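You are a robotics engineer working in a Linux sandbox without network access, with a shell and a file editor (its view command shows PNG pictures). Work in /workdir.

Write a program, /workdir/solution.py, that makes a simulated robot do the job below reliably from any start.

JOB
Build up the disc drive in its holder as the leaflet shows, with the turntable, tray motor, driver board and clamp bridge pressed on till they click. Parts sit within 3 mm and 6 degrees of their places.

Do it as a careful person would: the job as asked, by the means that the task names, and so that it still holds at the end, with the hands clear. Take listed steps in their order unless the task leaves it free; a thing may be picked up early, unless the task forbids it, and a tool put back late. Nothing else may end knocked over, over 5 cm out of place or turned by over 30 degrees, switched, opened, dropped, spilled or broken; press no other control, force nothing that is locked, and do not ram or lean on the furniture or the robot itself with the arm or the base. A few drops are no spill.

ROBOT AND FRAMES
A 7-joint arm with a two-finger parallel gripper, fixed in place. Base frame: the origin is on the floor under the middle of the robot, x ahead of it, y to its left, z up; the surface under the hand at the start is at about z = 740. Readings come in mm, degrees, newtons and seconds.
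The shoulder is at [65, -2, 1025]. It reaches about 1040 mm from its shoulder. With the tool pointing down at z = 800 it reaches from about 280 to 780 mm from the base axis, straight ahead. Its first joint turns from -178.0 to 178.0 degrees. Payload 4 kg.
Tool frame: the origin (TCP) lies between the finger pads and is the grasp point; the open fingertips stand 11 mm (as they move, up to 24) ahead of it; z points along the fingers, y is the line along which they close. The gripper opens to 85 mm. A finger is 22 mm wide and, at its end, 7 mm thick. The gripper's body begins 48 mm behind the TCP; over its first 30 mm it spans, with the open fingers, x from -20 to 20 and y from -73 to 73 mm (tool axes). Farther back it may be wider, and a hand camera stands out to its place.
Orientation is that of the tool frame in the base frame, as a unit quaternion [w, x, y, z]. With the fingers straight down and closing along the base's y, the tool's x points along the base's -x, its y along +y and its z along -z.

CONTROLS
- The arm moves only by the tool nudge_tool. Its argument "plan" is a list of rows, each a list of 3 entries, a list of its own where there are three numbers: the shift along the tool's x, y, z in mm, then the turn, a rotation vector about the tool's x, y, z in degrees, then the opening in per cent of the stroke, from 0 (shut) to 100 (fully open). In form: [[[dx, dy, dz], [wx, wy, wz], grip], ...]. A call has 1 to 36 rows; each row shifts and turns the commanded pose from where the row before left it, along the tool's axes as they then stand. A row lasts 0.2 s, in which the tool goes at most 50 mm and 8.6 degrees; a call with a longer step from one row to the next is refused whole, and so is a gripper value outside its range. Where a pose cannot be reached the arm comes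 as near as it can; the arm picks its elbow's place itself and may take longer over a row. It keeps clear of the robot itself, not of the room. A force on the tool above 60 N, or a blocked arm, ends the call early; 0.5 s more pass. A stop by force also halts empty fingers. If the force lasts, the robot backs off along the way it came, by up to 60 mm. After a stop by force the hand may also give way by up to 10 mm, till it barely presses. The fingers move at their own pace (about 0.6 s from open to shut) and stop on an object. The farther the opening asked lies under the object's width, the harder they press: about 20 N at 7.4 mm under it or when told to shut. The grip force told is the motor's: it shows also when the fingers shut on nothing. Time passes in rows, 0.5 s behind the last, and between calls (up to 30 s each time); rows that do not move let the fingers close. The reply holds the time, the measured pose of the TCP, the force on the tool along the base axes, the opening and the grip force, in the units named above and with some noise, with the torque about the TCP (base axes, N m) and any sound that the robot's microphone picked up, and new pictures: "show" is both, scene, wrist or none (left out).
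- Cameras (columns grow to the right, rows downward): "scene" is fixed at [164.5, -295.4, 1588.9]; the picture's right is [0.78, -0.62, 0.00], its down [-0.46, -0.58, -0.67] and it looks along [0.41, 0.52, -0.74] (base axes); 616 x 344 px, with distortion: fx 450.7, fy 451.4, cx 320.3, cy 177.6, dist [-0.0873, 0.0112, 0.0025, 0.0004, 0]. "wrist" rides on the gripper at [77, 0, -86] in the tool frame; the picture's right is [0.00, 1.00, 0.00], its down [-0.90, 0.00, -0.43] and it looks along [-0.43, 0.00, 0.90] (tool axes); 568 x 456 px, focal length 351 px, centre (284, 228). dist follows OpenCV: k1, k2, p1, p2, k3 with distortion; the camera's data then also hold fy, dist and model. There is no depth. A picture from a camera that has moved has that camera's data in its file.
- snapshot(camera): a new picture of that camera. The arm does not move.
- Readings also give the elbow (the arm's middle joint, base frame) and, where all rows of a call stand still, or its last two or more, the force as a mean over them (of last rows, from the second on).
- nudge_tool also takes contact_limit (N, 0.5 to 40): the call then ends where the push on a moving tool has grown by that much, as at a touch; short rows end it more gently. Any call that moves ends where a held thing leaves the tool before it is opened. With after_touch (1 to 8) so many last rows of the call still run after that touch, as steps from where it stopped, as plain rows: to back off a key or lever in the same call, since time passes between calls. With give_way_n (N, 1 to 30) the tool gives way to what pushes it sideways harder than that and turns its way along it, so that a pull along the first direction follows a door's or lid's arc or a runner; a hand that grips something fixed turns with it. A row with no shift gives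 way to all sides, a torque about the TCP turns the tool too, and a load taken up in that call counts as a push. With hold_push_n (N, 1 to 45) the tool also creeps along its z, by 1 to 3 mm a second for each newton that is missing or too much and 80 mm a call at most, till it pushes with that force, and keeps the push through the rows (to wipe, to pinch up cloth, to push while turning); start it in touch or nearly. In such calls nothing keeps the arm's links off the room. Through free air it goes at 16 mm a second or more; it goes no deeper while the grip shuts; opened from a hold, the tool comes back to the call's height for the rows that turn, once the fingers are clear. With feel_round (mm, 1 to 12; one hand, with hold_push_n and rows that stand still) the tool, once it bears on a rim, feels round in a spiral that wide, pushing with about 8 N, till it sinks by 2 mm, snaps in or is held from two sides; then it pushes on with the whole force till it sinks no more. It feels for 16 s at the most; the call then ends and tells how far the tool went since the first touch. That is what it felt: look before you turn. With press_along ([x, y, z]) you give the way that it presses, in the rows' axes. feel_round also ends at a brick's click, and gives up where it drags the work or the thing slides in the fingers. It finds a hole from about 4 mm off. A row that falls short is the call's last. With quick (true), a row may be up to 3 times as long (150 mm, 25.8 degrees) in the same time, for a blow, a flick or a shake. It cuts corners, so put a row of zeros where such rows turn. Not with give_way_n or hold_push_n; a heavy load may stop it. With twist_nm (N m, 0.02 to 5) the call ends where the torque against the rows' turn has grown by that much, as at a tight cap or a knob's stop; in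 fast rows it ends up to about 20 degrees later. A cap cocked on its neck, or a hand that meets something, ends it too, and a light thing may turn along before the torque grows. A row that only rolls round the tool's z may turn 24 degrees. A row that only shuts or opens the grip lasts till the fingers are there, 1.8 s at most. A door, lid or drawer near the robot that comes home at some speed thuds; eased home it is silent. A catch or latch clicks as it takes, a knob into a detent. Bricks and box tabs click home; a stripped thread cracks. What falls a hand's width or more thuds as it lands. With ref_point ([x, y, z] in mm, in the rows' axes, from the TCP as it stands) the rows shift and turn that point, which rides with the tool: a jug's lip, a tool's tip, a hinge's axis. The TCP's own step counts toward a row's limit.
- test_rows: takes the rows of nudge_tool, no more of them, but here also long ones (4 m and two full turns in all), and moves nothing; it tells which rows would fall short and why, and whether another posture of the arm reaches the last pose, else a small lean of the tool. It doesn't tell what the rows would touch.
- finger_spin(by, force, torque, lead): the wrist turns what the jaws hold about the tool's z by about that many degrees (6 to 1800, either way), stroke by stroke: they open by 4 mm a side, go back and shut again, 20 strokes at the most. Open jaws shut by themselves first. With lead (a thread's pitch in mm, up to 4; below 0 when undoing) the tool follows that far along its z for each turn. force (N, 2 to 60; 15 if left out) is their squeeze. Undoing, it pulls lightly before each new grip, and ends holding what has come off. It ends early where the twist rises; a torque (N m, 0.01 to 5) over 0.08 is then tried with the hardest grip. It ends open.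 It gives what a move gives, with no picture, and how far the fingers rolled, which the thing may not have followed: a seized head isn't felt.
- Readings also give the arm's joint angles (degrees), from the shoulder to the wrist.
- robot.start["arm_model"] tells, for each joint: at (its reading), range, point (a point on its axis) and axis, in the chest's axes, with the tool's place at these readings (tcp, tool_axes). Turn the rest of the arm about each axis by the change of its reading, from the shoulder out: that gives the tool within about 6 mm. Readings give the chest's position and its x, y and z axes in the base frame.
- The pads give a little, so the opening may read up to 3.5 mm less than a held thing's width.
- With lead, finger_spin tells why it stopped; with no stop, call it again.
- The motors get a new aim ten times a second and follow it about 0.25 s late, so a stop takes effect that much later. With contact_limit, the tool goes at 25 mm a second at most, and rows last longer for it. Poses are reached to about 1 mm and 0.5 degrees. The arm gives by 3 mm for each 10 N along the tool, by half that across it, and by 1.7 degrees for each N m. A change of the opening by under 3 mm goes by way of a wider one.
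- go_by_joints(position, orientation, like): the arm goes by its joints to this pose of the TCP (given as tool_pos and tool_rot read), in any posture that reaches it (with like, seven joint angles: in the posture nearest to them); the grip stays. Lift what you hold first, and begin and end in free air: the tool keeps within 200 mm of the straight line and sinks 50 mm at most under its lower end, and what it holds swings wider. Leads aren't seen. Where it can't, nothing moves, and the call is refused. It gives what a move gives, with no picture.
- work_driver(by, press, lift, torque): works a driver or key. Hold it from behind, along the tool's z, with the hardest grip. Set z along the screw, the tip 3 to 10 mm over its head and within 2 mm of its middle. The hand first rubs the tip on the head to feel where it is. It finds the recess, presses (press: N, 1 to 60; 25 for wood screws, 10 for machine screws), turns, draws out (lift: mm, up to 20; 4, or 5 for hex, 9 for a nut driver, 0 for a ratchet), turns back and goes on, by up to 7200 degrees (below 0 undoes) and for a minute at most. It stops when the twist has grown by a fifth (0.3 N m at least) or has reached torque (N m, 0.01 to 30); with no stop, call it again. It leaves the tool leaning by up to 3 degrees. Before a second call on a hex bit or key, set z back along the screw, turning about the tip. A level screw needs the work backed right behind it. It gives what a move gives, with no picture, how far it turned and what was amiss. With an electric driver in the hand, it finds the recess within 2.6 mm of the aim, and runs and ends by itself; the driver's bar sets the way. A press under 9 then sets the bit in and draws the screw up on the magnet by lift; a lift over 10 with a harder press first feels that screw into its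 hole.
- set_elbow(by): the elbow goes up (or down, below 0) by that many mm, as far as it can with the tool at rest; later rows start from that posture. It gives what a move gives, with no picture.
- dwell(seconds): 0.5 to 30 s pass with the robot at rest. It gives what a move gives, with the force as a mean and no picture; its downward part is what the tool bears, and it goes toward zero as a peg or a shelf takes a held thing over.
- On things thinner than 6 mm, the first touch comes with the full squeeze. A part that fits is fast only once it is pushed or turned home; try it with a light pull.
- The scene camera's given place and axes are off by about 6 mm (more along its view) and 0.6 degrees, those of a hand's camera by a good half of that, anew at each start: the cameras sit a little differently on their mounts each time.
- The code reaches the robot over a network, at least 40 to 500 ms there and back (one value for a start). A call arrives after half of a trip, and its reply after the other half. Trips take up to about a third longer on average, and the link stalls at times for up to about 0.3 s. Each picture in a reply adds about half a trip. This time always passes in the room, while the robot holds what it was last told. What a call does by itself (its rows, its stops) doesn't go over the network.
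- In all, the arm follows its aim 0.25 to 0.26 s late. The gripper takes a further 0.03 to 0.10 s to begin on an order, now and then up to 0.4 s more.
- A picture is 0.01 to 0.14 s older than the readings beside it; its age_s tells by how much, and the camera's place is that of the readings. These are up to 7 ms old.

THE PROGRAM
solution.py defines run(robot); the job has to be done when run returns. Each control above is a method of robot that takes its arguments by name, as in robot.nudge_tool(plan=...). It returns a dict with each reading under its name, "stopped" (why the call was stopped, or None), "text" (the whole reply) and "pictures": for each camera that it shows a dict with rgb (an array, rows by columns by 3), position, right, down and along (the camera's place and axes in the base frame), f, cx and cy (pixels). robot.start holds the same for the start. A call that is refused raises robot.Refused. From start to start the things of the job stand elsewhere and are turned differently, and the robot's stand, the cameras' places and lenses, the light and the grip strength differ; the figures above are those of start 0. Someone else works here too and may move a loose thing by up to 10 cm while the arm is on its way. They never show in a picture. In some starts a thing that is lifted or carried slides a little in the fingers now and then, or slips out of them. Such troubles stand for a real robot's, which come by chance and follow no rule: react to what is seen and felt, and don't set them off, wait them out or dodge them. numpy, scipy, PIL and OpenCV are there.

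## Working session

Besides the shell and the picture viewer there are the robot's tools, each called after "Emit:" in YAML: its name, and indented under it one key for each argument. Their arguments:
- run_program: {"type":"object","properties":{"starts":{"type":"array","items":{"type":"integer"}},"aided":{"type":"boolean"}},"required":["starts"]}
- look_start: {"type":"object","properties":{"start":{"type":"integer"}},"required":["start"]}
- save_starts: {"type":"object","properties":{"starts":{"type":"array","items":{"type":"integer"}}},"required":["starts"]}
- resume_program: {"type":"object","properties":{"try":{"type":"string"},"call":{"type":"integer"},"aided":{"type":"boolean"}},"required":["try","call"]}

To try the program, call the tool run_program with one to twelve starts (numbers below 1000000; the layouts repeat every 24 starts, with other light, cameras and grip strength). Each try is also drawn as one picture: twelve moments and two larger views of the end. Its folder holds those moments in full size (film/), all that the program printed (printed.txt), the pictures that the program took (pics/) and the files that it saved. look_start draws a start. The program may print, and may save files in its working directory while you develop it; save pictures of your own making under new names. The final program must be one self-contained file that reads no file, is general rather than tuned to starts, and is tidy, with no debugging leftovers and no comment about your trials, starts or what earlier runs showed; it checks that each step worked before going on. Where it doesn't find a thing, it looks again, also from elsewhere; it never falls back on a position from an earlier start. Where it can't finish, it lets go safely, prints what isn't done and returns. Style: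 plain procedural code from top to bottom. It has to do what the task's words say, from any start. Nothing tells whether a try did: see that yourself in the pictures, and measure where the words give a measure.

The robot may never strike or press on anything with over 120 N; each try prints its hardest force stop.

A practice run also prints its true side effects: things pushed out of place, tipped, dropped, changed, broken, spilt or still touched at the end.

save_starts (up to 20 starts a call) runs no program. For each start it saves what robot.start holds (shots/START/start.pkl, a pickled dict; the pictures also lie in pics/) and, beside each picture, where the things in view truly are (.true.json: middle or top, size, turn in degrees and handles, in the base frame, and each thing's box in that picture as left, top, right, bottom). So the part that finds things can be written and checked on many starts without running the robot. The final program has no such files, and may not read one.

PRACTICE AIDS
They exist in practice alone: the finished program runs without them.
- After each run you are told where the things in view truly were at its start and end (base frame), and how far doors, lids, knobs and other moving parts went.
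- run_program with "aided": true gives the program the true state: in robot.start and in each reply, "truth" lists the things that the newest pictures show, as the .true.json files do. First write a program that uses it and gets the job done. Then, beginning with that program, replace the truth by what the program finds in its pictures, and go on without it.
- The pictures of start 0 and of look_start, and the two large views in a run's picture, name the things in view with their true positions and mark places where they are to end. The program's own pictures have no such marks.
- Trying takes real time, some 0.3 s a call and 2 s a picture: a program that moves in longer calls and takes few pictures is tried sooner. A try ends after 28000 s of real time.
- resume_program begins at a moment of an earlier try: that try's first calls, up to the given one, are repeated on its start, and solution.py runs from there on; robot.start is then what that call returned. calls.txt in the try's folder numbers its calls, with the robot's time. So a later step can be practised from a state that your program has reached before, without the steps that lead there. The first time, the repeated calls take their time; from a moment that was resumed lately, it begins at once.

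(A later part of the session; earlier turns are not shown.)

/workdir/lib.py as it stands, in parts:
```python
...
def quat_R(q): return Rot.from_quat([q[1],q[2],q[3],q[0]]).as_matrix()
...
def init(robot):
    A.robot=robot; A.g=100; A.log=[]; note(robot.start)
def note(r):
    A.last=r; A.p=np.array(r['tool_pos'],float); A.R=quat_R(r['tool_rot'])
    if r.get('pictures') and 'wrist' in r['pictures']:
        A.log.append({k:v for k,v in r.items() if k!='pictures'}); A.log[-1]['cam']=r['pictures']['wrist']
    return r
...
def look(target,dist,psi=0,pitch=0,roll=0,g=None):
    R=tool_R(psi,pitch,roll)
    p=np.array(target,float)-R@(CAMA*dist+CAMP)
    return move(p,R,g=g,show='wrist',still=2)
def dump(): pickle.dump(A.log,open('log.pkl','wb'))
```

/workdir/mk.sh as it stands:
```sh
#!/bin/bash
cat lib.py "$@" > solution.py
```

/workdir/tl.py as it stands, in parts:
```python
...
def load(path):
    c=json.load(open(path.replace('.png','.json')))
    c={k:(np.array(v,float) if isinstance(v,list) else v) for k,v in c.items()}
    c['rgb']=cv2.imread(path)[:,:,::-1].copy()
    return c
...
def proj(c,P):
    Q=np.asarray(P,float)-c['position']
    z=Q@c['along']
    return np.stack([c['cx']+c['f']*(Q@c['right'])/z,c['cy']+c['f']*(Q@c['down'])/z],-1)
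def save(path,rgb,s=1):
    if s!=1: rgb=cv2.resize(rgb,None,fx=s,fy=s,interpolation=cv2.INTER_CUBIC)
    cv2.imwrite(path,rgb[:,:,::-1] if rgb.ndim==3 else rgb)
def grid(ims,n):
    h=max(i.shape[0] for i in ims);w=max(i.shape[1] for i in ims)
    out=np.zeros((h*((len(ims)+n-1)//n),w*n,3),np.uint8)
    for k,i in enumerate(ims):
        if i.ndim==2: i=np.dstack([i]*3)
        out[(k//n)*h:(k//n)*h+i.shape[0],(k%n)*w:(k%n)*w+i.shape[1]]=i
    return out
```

```bash
cd /workdir; head -16 runs/005_start6/printed.txt | cut -c1-250; python3 -c "
import pickle,numpy as np
from lib import *
from tl import *
L=pickle.load(open('runs/005_start6/log.pkl','rb'))
print(len(L))
for r in L[::3]:
    c=r['cam'];R=quat_R(r['tool_rot'])
    print(np.round(R.T@(c['position']-r['tool_pos']),2),np.round(R.T@c['along'],4),np.round(R.T@c['right'],4),r['joint angles'],c['age_s'])
def gam(i): return (255*(i/255.)**0.7).astype(np.uint8)
save('v/a.png',grid([gam(r['cam']['rgb']) for r in L[1:13]],4),0.8)
"
```

```text
[32.9, 41.1, 8.6, 77.1, -6.4, 62.5, 126.6] 2.3 1.8
[38.8, 46.7, 22.8, 75.4, -18.8, 61.4, 76.6] 5.2 4.3
[13.5, 42.4, 6.5, 90.2, -39.1, 50.4, 107.4] 7.4 6.4
[40.0, 32.9, 21.9, 113.3, -54.8, 17.4, 56.3] 10.9 9.8
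[49.3, 52.8, 47.0, 76.3, -38.9, 67.3, 1.0] 13.7 11.7
[52.7, 55.7, 57.2, 76.3, -46.6, 72.4, -38.7] 16.2 13.7
[55.8, 58.3, 65.3, 78.8, -53.1, 75.7, -78.8] 18.8 15.6
[60.7, 70.7, 72.6, 51.7, -39.9, 94.3, -101.7] 20.9 18.1
[58.4, 50.9, 67.0, 107.1, -77.0, 60.6, -87.6] 24.2 20.8
[39.0, 53.6, 55.9, 92.2, -71.2, 76.2, -51.1] 27.0 22.6
[22.0, 79.6, 42.1, 7.5, -50.0, 117.8, -21.6] 31.6 27.4
[52.6, 64.4, 37.2, 49.1, -11.7, 86.2, 61.8] 36.1 31.2
SHORT stopped in row 10: the force on the tool changed by as much as was asked; the commanded pose now lies on the row's line, as far along as the tool got []
100 85.3 [399.1, -99.9, 751.0] [0.0, 0.4, 1.2] [399.0, -99.9, 751.1] [-0.3, -0.3, 0.5]
SHORT stopped in row 8: the force on the tool changed by as much as was asked; the commanded pose now lies on the row's line, as far along as the tool got []
80 68.3 [400.2, -99.5, 756.7] [0.1, 0.4, 0.8] [400.1, -99.3, 756.8] [0.2, -0.1, 0.7]
43
[ 76.5   -0.43 -85.9 ] [-0.4292 -0.0017  0.9032] [-0.0011  1.      0.0014] [45.7, 18.5, 0.0, 85.9, -0.1, 75.5, 134.3] 0.039
[ 76.4    0.29 -86.19] [-4.325e-01 -5.000e-04  9.017e-01] [-0.001  1.    -0.   ] [13.5, 42.4, 6.5, 90.2, -39.1, 50.4, 107.4] 0.03
[ 77.59  -0.17 -85.86] [-0.4298  0.0011  0.903 ] [-0.0012  1.     -0.0019] [52.7, 55.7, 57.2, 76.3, -46.6, 72.4, -38.7] 0.034
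[ 77.04  -0.61 -85.93] [-0.4298 -0.0011  0.9029] [-2.100e-03  9.999e-01  2.000e-04] [58.4, 50.9, 67.0, 107.1, -77.0, 60.6, -87.6] 0.051
[ 76.51   0.41 -85.78] [-4.304e-01  1.000e-04  9.026e-01] [-0.0014  1.     -0.001 ] [52.6, 64.4, 37.2, 49.1, -11.7, 86.2, 61.8] 0.019
[ 76.32   0.61 -86.1 ] [-0.4299 -0.0021  0.9029] [-0.0026  1.      0.0011] [33.0, 54.8, 27.5, 69.0, -25.5, 62.4, 86.4] 0.028
[ 77.38  -0.46 -85.82] [-4.306e-01 -1.000e-04  9.026e-01] [-7.e-04  1.e+00 -2.e-04] [65.3, 61.3, 65.4, 85.8, -57.7, 71.2, -81.2] 0.051
[ 77.31   0.26 -86.22] [-4.293e-01  2.000e-04  9.032e-01] [-0.0021  1.     -0.0012] [34.7, 47.3, 48.9, 91.4, -39.5, 60.4, 25.7] 0.019
[ 77.2    0.48 -85.9 ] [-4.309e-01  7.000e-04  9.024e-01] [-4.0e-04  1.0e+00 -1.1e-03] [23.9, 55.8, 47.6, 70.9, -40.6, 70.0, 24.2] 0.044
[ 77.3    0.76 -86.1 ] [-0.4313  0.0014  0.9022] [-6.0e-04  1.0e+00 -1.8e-03] [31.3, 57.0, 48.7, 68.8, -41.9, 71.5, 16.5] 0.028
[ 76.57   0.5  -85.83] [-0.4307 -0.0031  0.9024] [-0.0013  1.      0.0028] [28.0, 63.6, 41.7, 61.9, -13.0, 65.2, 90.5] 0.031
[ 77.46  -0.34 -86.22] [-4.290e-01  9.000e-04  9.033e-01] [-1.0e-04  1.0e+00 -1.1e-03] [25.0, 66.3, 61.9, 65.5, -56.1, 77.1, -59.8] 0.047
[ 77.2    0.54 -86.2 ] [-4.314e-01  5.000e-04  9.021e-01] [-1.e-04  1.e+00 -6.e-04] [14.7, 40.0, 44.2, 124.8, -50.5, 35.2, 66.6] 0.018
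[ 77.16   0.65 -86.21] [-4.297e-01 -2.000e-04  9.029e-01] [-2.e-04  1.e+00  1.e-04] [13.9, 39.6, 42.7, 125.0, -49.6, 34.1, 65.4] 0.024
[ 77.25   0.55 -86.31] [-0.431  -0.      0.9023] [-2.1e-03  1.0e+00 -9.0e-04] [13.4, 39.3, 41.8, 124.5, -48.2, 34.1, 64.4] 0.031
```

View /workdir/v/a.png

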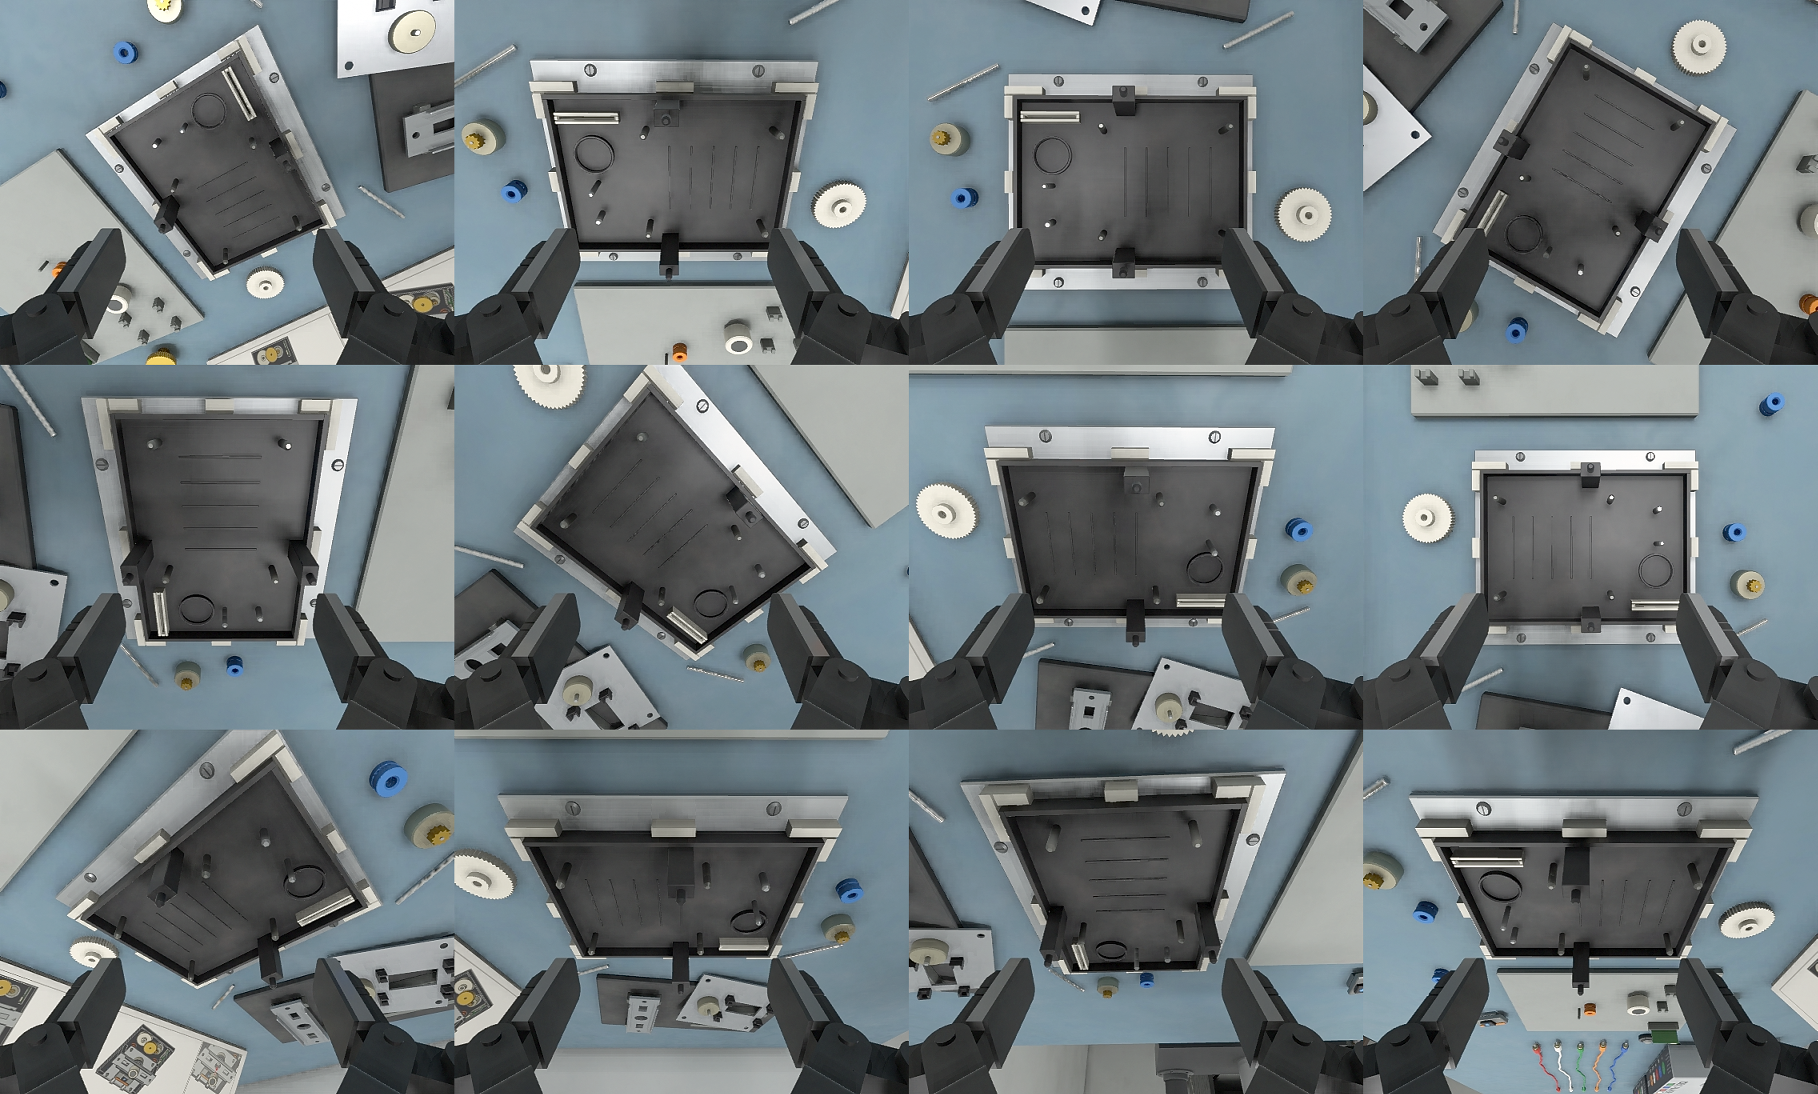

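```bash
cd /workdir; cat > e4.py <<'EOF'
def run(robot):
    init(robot); t0=time.time()
    F=np.array([570,250,755.])
    r=look(F,200,90,0)
    def pr(tag,r):
        c=r['pictures'].get('wrist') if r.get('pictures') else None
        print(tag,r.get('time'),r.get('tool_pos'),r.get('tool_rot'),None if c is None else (c['position'],c['along'],c['right']),r.get('joint angles'),round(time.time()-t0,1))
    pr('look',r)
    for i in range(4): pr('snap',note(robot.snapshot(camera='wrist')))
    for i in range(5): pr('dwell',note(robot.dwell(seconds=0.5)))
    for i in range(3): pr('still',note(robot.nudge_tool(plan=[[[0,0,0],[0,0,0],100]]*3,show='wrist')))
    for i in range(6): pr('step',note(robot.nudge_tool(plan=[[[0.3,0,0],[0,0,0],100]],show='wrist')))
    for i in range(6): pr('step',note(robot.nudge_tool(plan=[[[0,0.3,0],[0,0,0],100]],show='wrist')))
    print(robot.test_rows(plan=[[[0,0,-300],[0,0,0],100]]))
    dump()
EOF
./mk.sh e4.py
```

```text
(no output)
```

Emit:
run_program:
  starts: [6]

```text
start 6: the program crashed; ended at 4 s after 2 calls; force stops 0; side effects: none; picture: runs/006_start6/film.png
truly, at the start (base frame, mm): orange damper middle [864.0, 39.0, 745.0], turned -85.0 degrees; orange damper middle [574.0, 56.0, 753.0], turned 37.0 degrees; blue damper middle [413.0, 131.0, 745.0], turned -49.0 degrees; blue damper middle [445.0, 238.0, 745.0], turned -28.0 degrees; motor deck middle [507.0, 427.0, 764.0], turned 70.0 degrees; guide rod middle [442.0, 326.0, 742.0], turned -64.0 degrees; guide rod middle [668.0, 367.0, 742.0], turned 116.0 degrees; laser sled middle [432.0, 0.0, 748.0], turned -162.0 degrees; large gear middle [702.0, 226.0, 746.0], turned -13.0 degrees; double gear middle [745.0, 59.0, 749.0],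 turned 127.0 degrees; disc clamper middle [630.0, 85.0, 757.0], turned -84.0 degrees; turntable middle [673.0, -102.0, 746.0], turned -89.0 degrees; tray motor middle [435.0, 282.0, 750.0], turned 92.0 degrees; driver board middle [680.0, -12.0, 762.0], turned -90.0 degrees; clamp bridge middle [616.0, 456.0, 762.0], turned -100.0 degrees; drive frame middle [570.0, 250.0, 770.0], turned -90.0 degrees
truly, at the end (base frame, mm): orange damper middle [864.0, 39.0, 745.0], turned -85.0 degrees; orange damper middle [574.0, 56.0, 753.0], turned 37.0 degrees; blue damper middle [413.0, 131.0, 745.0], turned -49.0 degrees; blue damper middle [445.0, 238.0, 745.0], turned -28.0 degrees; motor deck middle [507.0, 427.0, 764.0], turned 70.0 degrees; guide rod middle [442.0, 326.0, 742.0], turned -64.0 degrees; guide rod middle [668.0, 367.0, 742.0], turned 116.0 degrees; laser sled middle [432.0, 0.0, 748.0], turned -162.0 degrees; large gear middle [702.0, 226.0, 746.0], turned -13.0 degrees; double gear middle [745.0, 59.0, 749.0], turned 127.0 degrees; disc clamper middle [630.0, 85.0, 757.0], turned -84.0 degrees; turntable middle [673.0, -102.0, 746.0], turned -89.0 degrees; tray motor middle [435.0, 282.0, 750.0], turned 92.0 degrees; driver board middle [680.0, -12.0, 762.0], turned -90.0 degrees; clamp bridge middle [616.0, 456.0, 762.0], turned -100.0 degrees; drive frame middle [570.0, 250.0, 770.0], turned -90.0 degrees
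look 3.3 [569.7, 257.9, 848.4] [-0.001, 0.708, 0.707, -0.001] (array([570.2, 334.2, 934.4]), array([-0.0029, -0.4306, -0.9026]), array([ 1.    , -0.0028, -0.0019])) [37.3, 46.5, 20.0, 75.6, -16.5, 60.8, 75.0] 2.4
Traceback (most recent call last):
  File "solution.py", line 61, in run
    for i in range(4): pr('snap',note(robot.snapshot(camera='wrist')))
                                 ~~~~^^^^^^^^^^^^^^^^^^^^^^^^^^^^^^^^
  File "solution.py", line 21, in note
    A.last=r; A.p=np.array(r['tool_pos'],float); A.R=quat_R(r['tool_rot'])
                           ~^^^^^^^^^^^^
KeyError: 'tool_pos'
```

```bash
cd /workdir; cat runs/006_start6/printed.txt | sed 's/array//g; s/  */ /g' | cut -c1-230 | head -20;  python3 -c "
import pickle,numpy as np,cv2
L=pickle.load(open('runs/006_start6/log.pkl','rb'))[1:]
g=[cv2.cvtColor(r['cam']['rgb'],cv2.COLOR_RGB2GRAY).astype(np.float32)[40:280,80:490] for r in L]
for r,a in zip(L,g):
    W=np.eye(2,3,dtype=np.float32)
    cv2.findTransformECC(g[0],a,W,cv2.MOTION_TRANSLATION)
    print(np.round(W[:,2]*200/351,2), np.round(r['cam']['position']-L[0]['cam']['position'],2), np.round(np.array(r['tool_pos'])-L[0]['tool_pos'],2))
"
```

```text
look 3.3 [569.7, 257.9, 848.4] [-0.001, 0.708, 0.707, -0.001] (([570.2, 334.2, 934.4]), ([-0.0029, -0.4306, -0.9026]), ([ 1. , -0.0028, -0.0019])) [37.3, 46.5, 20.0, 75.6, -16.5, 60.8, 75.0] 2.4
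Traceback (most recent call last):
 File "solution.py", line 61, in run
 for i in range(4): pr('snap',note(robot.snapshot(camera='wrist')))
 ~~~~^^^^^^^^^^^^^^^^^^^^^^^^^^^^^^^^
 File "solution.py", line 21, in note
 A.last=r; A.p=np.(r['tool_pos'],float); A.R=quat_R(r['tool_rot'])
 ~^^^^^^^^^^^^
KeyError: 'tool_pos'Traceback (most recent call last):
  File "<string>", line 3, in <module>
    L=pickle.load(open('runs/006_start6/log.pkl','rb'))[1:]
                  ~~~~^^^^^^^^^^^^^^^^^^^^^^^^^^^^^^^^
FileNotFoundError: [Errno 2] No such file or directory: 'runs/006_start6/log.pkl'
```

```bash
cd /workdir; sed -i "s/pr('snap',note(robot.snapshot(camera='wrist')))/pr('snap',robot.snapshot(camera='wrist'))/" e4.py; ./mk.sh e4.py
```

```text
(no output)
```

Emit:
run_program:
  starts: [6]
  aided: true

```text
start 6: the program ran to its end; ended at 30 s after 26 calls; force stops 0; side effects: none; picture: runs/007_start6/film.png
truly, at the start (base frame, mm): orange damper middle [864.0, 39.0, 745.0], turned -85.0 degrees; orange damper middle [574.0, 56.0, 753.0], turned 37.0 degrees; blue damper middle [413.0, 131.0, 745.0], turned -49.0 degrees; blue damper middle [445.0, 238.0, 745.0], turned -28.0 degrees; motor deck middle [507.0, 427.0, 764.0], turned 70.0 degrees; guide rod middle [442.0, 326.0, 742.0], turned -64.0 degrees; guide rod middle [668.0, 367.0, 742.0], turned 116.0 degrees; laser sled middle [432.0, 0.0, 748.0], turned -162.0 degrees; large gear middle [702.0, 226.0, 746.0], turned -13.0 degrees; double gear middle [745.0, 59.0, 749.0], turned 127.0 degrees; disc clamper middle [630.0, 85.0, 757.0], turned -84.0 degrees; turntable middle [673.0, -102.0, 746.0], turned -89.0 degrees; tray motor middle [435.0, 282.0, 750.0], turned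 92.0 degrees; driver board middle [680.0, -12.0, 762.0], turned -90.0 degrees; clamp bridge middle [616.0, 456.0, 762.0], turned -100.0 degrees; drive frame middle [570.0, 250.0, 770.0], turned -90.0 degrees
truly, at the end (base frame, mm): orange damper middle [864.0, 39.0, 745.0], turned -85.0 degrees; orange damper middle [574.0, 56.0, 753.0], turned 37.0 degrees; blue damper middle [413.0, 131.0, 745.0], turned -49.0 degrees; blue damper middle [445.0, 238.0, 745.0], turned -28.0 degrees; motor deck middle [507.0, 427.0, 764.0], turned 70.0 degrees; guide rod middle [442.0, 326.0, 742.0], turned -64.0 degrees; guide rod middle [668.0, 367.0, 742.0], turned 116.0 degrees; laser sled middle [432.0, 0.0, 748.0], turned -162.0 degrees; large gear middle [702.0, 226.0, 746.0], turned -13.0 degrees; double gear middle [745.0, 59.0, 749.0], turned 127.0 degrees; disc clamper middle [630.0, 85.0, 757.0], turned -84.0 degrees; turntable middle [673.0, -102.0, 746.0], turned -89.0 degrees; tray motor middle [435.0, 282.0, 750.0], turned 92.0 degrees; driver board middle [680.0, -12.0, 762.0], turned -90.0 degrees; clamp bridge middle [616.0, 456.0, 762.0], turned -100.0 degrees; drive frame middle [570.0, 250.0, 770.0], turned -90.0 degrees
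[571.6, 336.4, 935.7]), array([-0.0024, -0.4303, -0.9027]), array([ 1.    , -0.0019, -0.0018])) [37.3, 46.6, 20.0, 74.9, -16.6, 61.3, 74.8] 31.8
{'stopped': None, 'text': 'every row is in reach', 'every row is in reach': '', 'truth': [{'name': 'orange damper', 'centre': [864.0, 39.0, 745.0], 'size': [15.0, 14.0, 11.0], 'yaw': -85.0, 'tilt': 0, 'foot_top_z': [740.0, 751.0]}, {'name': 'orange damper', 'centre': [574.0, 56.0, 753.0], 'size': [15.0, 14.0, 11.0], 'yaw': 37.0, 'tilt': 0, 'foot_top_z': [748.0, 759.0]}, {'name': 'blue damper', 'centre': [413.0, 131.0, 745.0], 'size': [15.0, 14.0, 11.0], 'yaw': -49.0, 'tilt': 0, 'foot_top_z': [740.0, 751.0]}, {'name': 'blue damper', 'centre': [445.0, 238.0, 745.0], 'size': [15.0, 14.0, 11.0], 'yaw': -28.0, 'tilt': 0, 'foot_top_z': [740.0, 751.0]}, {'name': 'motor deck', 'centre': [507.0, 427.0, 764.0], 'size': [92.0, 104.0, 19.0], 'yaw': 70.0, 'tilt': 13, 'foot_top_z': [743.0, 785.0]}, {'name': 'guide rod', 'centre': [442.0, 326.0, 742.0], 'size': [4.0, 60.0, 4.0], 'yaw': -64.0, 'tilt': 0, 'foot_top_z': [740.0, 744.0]}, {'name': 'guide rod', 'centre': [668.0, 367.0, 742.0], 'size': [4.0, 60.0, 4.0], 'yaw': 116.0, 'tilt': 135, 'foot_top_z': [739.0, 745.0]}, {'name': 'laser sled', 'centre': [432.0, 0.0, 748.0], 'size': [46.0, 22.0, 15.0], 'yaw': -162.0, 'tilt': 0, 'foot_top_z': [740.0, 755.0]}, {'name': 'large gear', 'centre': [702.0, 226.0, 746.0], 'size': [39.0, 37.0, 12.0], 'yaw': -13.0, 'tilt': 0, 'foot_top_z': [740.0, 752.0]}, {'name': 'double gear', 'centre': [745.0, 59.0, 749.0], 'size': [35.0, 33.0, 19.0], 'yaw': 127.0, 'tilt': 0, 'foot_top_z': [740.0, 759.0]}, {'name': 'disc clamper', 'centre': [630.0, 85.0, 757.0], 'size': [26.0, 26.0, 19.0], 'yaw': -84.0, 'tilt': 0, 'foot_top_z': [748.0, 767.0]}, {'name': 'turntable', 'centre':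 [673.0, -102.0, 746.0], 'size': [30.0, 29.0, 12.0], 'yaw': -89.0, 'tilt': 0, 'foot_top_z': [740.0, 751.0]}, {'name': 'tray motor', 'centre': [435.0, 282.0, 750.0], 'size': [24.0, 24.0, 19.0], 'yaw': 92.0, 'tilt': 0, 'foot_top_z': [740.0, 759.0]}, {'name': 'driver board', 'centre': [680.0, -12.0, 762.0], 'size': [6.0, 36.0, 28.0], 'yaw': -90.0, 'tilt': 1, 'foot_top_z': [748.0, 776.0]}, {'name': 'clamp bridge', 'centre': [616.0, 456.0, 762.0], 'size': [122.0, 34.0, 9.0], 'yaw': -100.0, 'tilt': 0, 'foot_top_z': [758.0, 767.0]}, {'name': 'drive frame', 'centre': [570.0, 250.0, 770.0], 'size': [124.0, 168.0, 50.0], 'yaw': -90.0, 'tilt': 0, 'foot_top_z': [745.0, 795.0]}], 'pictures': {}}
```

```bash
cd /workdir; cat runs/007_start6/printed.txt | sed 's/array//g; s/  */ /g' | cut -c1-230 | head -13;  python3 -c "
import pickle,numpy as np,cv2
L=pickle.load(open('runs/007_start6/log.pkl','rb'))[1:]
g=[cv2.cvtColor(r['cam']['rgb'],cv2.COLOR_RGB2GRAY).astype(np.float32)[40:280,80:490] for r in L]
for r,a in zip(L,g):
    W=np.eye(2,3,dtype=np.float32)
    cv2.findTransformECC(g[0],a,W,cv2.MOTION_TRANSLATION)
    print(np.round(W[:,2]*200/351,2), np.round(r['cam']['position']-L[0]['cam']['position'],2), np.round(np.array(r['tool_pos'])-L[0]['tool_pos'],2))
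"
```

```text
look 3.3 [570.0, 257.4, 848.8] [-0.001, 0.708, 0.707, -0.001] (([570.6, 333.7, 934.7]), ([-0.0033, -0.4301, -0.9028]), ([ 1. , -0.0033, -0.0021])) [37.2, 46.5, 20.1, 75.6, -16.6, 60.9, 75.1] 2.9
snap None None None (([570.3, 333.8, 934.9]), ([-0.0028, -0.43 , -0.9028]), ([ 1. , -0.0024, -0.002 ])) None 3.8
snap None None None (([570.3, 333.8, 935. ]), ([-0.0026, -0.4299, -0.9029]), ([ 1. , -0.0023, -0.0019])) None 4.6
snap None None None (([570.3, 333.8, 934.9]), ([-0.0027, -0.43 , -0.9029]), ([ 1. , -0.0023, -0.0019])) None 5.3
snap None None None (([570.2, 333.8, 934.9]), ([-0.0028, -0.4301, -0.9028]), ([ 1. , -0.0023, -0.002 ])) None 6.1
dwell 6.5 [569.8, 257.5, 848.9] [-0.001, 0.708, 0.707, -0.001] None [37.2, 46.4, 20.0, 75.6, -16.6, 60.8, 75.1] 6.9
dwell 7.8 [569.7, 257.5, 848.9] [-0.001, 0.708, 0.707, -0.001] None [37.2, 46.4, 20.0, 75.6, -16.6, 60.8, 75.1] 7.7
dwell 9.1 [569.8, 257.5, 848.9] [-0.001, 0.708, 0.707, -0.001] None [37.2, 46.4, 20.0, 75.6, -16.6, 60.8, 75.1] 8.3
dwell 10.4 [569.8, 257.5, 848.9] [-0.001, 0.708, 0.707, -0.001] None [37.2, 46.4, 20.0, 75.6, -16.6, 60.8, 75.1] 9.0
dwell 11.7 [569.8, 257.5, 848.9] [-0.001, 0.708, 0.707, -0.001] None [37.2, 46.4, 20.0, 75.6, -16.6, 60.8, 75.1] 9.7
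still 13.0 [569.8, 257.5, 848.9] [-0.001, 0.708, 0.707, -0.001] (([570.3, 333.8, 934.9]), ([-0.0028, -0.43 , -0.9028]), ([ 1. , -0.0023, -0.002 ])) [37.2, 46.4, 20.0, 75.6, -16.6, 60.8, 75.1] 11.6
still 14.6 [569.7, 257.5, 848.9] [-0.001, 0.708, 0.707, -0.001] (([570.2, 333.8, 934.9]), ([-0.0028, -0.4301, -0.9028]), ([ 1. , -0.0023, -0.002 ])) [37.2, 46.4, 20.0, 75.6, -16.6, 60.8, 75.1] 13.3
still 16.1 [569.8, 257.5, 848.9] [-0.001, 0.708, 0.707, -0.001] (([570.3, 333.8, 934.9]), ([-0.0028, -0.4301, -0.9028]), ([ 1. , -0.0023, -0.002 ])) [37.2, 46.4, 20.0, 75.6, -16.6, 60.8, 75.1] 15.1
[0. 0.] [0. 0. 0.] [0. 0. 0.]
[0.25 0.05] [-0.3  0.1  0.2] [-0.2  0.1  0.1]
[0.25 0.03] [-0.4  0.1  0.2] [-0.3  0.1  0.1]
[0.25 0.03] [-0.3  0.1  0.2] [-0.2  0.1  0.1]
[-0.04  1.03] [-0.1  1.   0. ] [ 0.1  1.1 -0.2]
[-0.14  1.  ] [0.  1.  0.1] [ 0.2  1.  -0.1]
[0.71 2.3 ] [-0.3  2.5  1.4] [-0.4  2.3  1. ]
[0.61 2.15] [-0.2  2.4  1.3] [-0.3  2.2  0.9]
[0.61 2.16] [-0.2  2.4  1.3] [-0.3  2.2  0.9]
[0.6  2.14] [-0.2  2.4  1.3] [-0.3  2.2  0.9]
[0.38 3.21] [0.  3.1 1. ] [0.  3.2 0.9]
[0.3  3.18] [0.  3.  1.1] [0.  3.2 0.9]
[-0.69  2.56] [1.1 2.6 1.1] [1.  2.7 1.1]
[-0.68  2.71] [1.  2.7 1. ] [0.9 2.8 1. ]
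[-0.67  2.71] [1.  2.7 1. ] [0.9 2.8 1. ]
[-0.68  2.69] [1.  2.7 1. ] [0.9 2.8 1. ]
```

```bash
cd /workdir
cat > ba.py <<'EOF'
# dev: hand-eye from feature matches
from tl import *
from scipy.spatial.transform import Rotation as Rot
from scipy.optimize import least_squares
import sys
def camR(c):
    M=np.array([c['right'],c['down'],c['along']]).T
    u,s,vt=np.linalg.svd(M);return u@vt
def corrected(c,h):
    R=camR(c);R2=R@Rot.from_rotvec(h[3:6]/100).as_matrix()
    d=dict(c);d.update(position=c['position']+R@h[:3],right=R2[:,0],down=R2[:,1],along=R2[:,2]);return d
def handeye(cams,usef=False):
    sift=cv2.SIFT_create(contrastThreshold=0.02)
    m=np.full((456,568),255,np.uint8);m[280:,:180]=0;m[280:,390:]=0;m[390:]=0
    K=[sift.detectAndCompute(cv2.cvtColor(c['rgb'],cv2.COLOR_RGB2GRAY),m) for c in cams]
    bf=cv2.BFMatcher();M=[]
    for i in range(len(cams)):
        for j in range(i):
            if K[i][1] is None or K[j][1] is None or np.linalg.norm(cams[i]['position']-cams[j]['position'])<20: continue
            for a in bf.knnMatch(K[i][1],K[j][1],k=2):
                if len(a)==2 and a[0].distance<0.75*a[1].distance: M.append((i,j,*K[i][0][a[0].queryIdx].pt,*K[j][0][a[0].trainIdx].pt))
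    M=np.array(M);I=M[:,0].astype(int);J=M[:,1].astype(int)
    def res(h):
        cs=[corrected(c,h) for c in cams];R=np.array([camR(c) for c in cs]);P=np.array([c['position'] for c in cs]);f=350.9+(h[6] if usef else 0)
        def rays(I,uv):
            d=np.c_[(uv-[283.75,227.75])/f,np.ones(len(uv))];return np.einsum('nij,nj->ni',R[I],d/np.linalg.norm(d,axis=1)[:,None])
        a,b=rays(I,M[:,2:4]),rays(J,M[:,4:6]);n=np.cross(a,b);n/=np.linalg.norm(n,axis=1)[:,None]
        return ((P[I]-P[J])*n).sum(1)
    h=np.zeros(7 if usef else 6)
    for s in (2,0.7,0.3): h=least_squares(res,h,loss='cauchy',f_scale=s).x
    r=res(h);print(len(M),(abs(r)<0.6).sum(),np.median(abs(r)),h.round(2));return h
if __name__=='__main__':
    L=pickle.load(open(sys.argv[1],'rb'));cams=[r['cam'] for r in L[1:35]]
    handeye(cams,True);h=handeye(cams)
EOF
python3 ba.py runs/005_start6/log.pkl
```

```text
6482 813 45.37514962761787 [ 2.22  0.16 -4.43  0.42  0.89 -0.31 -0.46]
6482 785 45.82112637988775 [ 1.54  0.21 -4.9   0.43  1.19 -0.24]
```

```bash
cd /workdir; python3 - <<'EOF'
s=open('ba.py').read()
s=s.replace("    M=np.array(M);I=","""    def ok(m):
        o=[(cams[m[0]],*m[2:4]),(cams[m[1]],*m[4:6])];X=tri(o)
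        return 728<X[2]<800 and all(np.linalg.norm(proj(c,X)-[u,v])<10 for c,u,v in o)
    M=[m for m in M if ok(m)]
    M=np.array(M);I=""")
open('ba.py','w').write(s)
EOF
python3 ba.py runs/005_start6/log.pkl
```

```text
1199 690 0.43065095147605703 [ 2.66 -0.02 -4.71  0.36  0.68 -0.39  0.54]
1199 690 0.43064973765465275 [ 2.65  0.03 -4.45  0.38  0.68 -0.39]
```

```bash
cd /workdir; cat >> tl.py <<'EOF'
def ortho(c,T,x0,x1,y0,y1,s=5,tick=10,gam=0.6):
    """picture of the plane z=0 of pose T (4x4); x right, y up; with ticks"""
    xs=np.arange(x0,x1,1/s);ys=np.arange(y1,y0,-1/s)
    X,Y=np.meshgrid(xs,ys);P=np.stack([X,Y,0*X],-1)@T[:3,:3].T+T[:3,3]
    uv=(proj(c,P)-0.5).astype(np.float32)
    im=cv2.remap(c['rgb'],uv[...,0],uv[...,1],cv2.INTER_CUBIC)
    im=(255*(im/255.)**gam).astype(np.uint8)
    for x in range(int(np.ceil(x0/tick)*tick),int(x1),tick):
        u=int(round((x-x0)*s));cv2.putText(im,str(x),(u-8,12),0,0.4,(255,0,255),1)
        for y in range(int(np.ceil(y0/tick)*tick),int(y1),tick):
            v=int(round((y1-y)*s));cv2.drawMarker(im,(u,v),(255,0,255),0,5,1)
    for y in range(int(np.ceil(y0/tick)*tick),int(y1),tick): cv2.putText(im,str(y),(0,int((y1-y)*s)+4),0,0.4,(255,0,255),1)
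    return im
def pose(p,yaw=0,R=None):
    T=np.eye(4);a=np.radians(yaw);T[:2,:2]=[[np.cos(a),-np.sin(a)],[np.sin(a),np.cos(a)]];T[:3,3]=p
    if R is not None: T[:3,:3]=R
    return T
EOF
python3 -c "
from ba import *
L=pickle.load(open('runs/005_start6/log.pkl','rb'));h=np.array([2.65,0.03,-4.45,0.38,0.68,-0.39])
C=[corrected(r['cam'],h) for r in L]
save('v/a.png',grid([ortho(C[i],pose([570,250,748],-90),-85,85,-100,100,5) for i in (3,8)],2))
"
```

```text
(no output)
```

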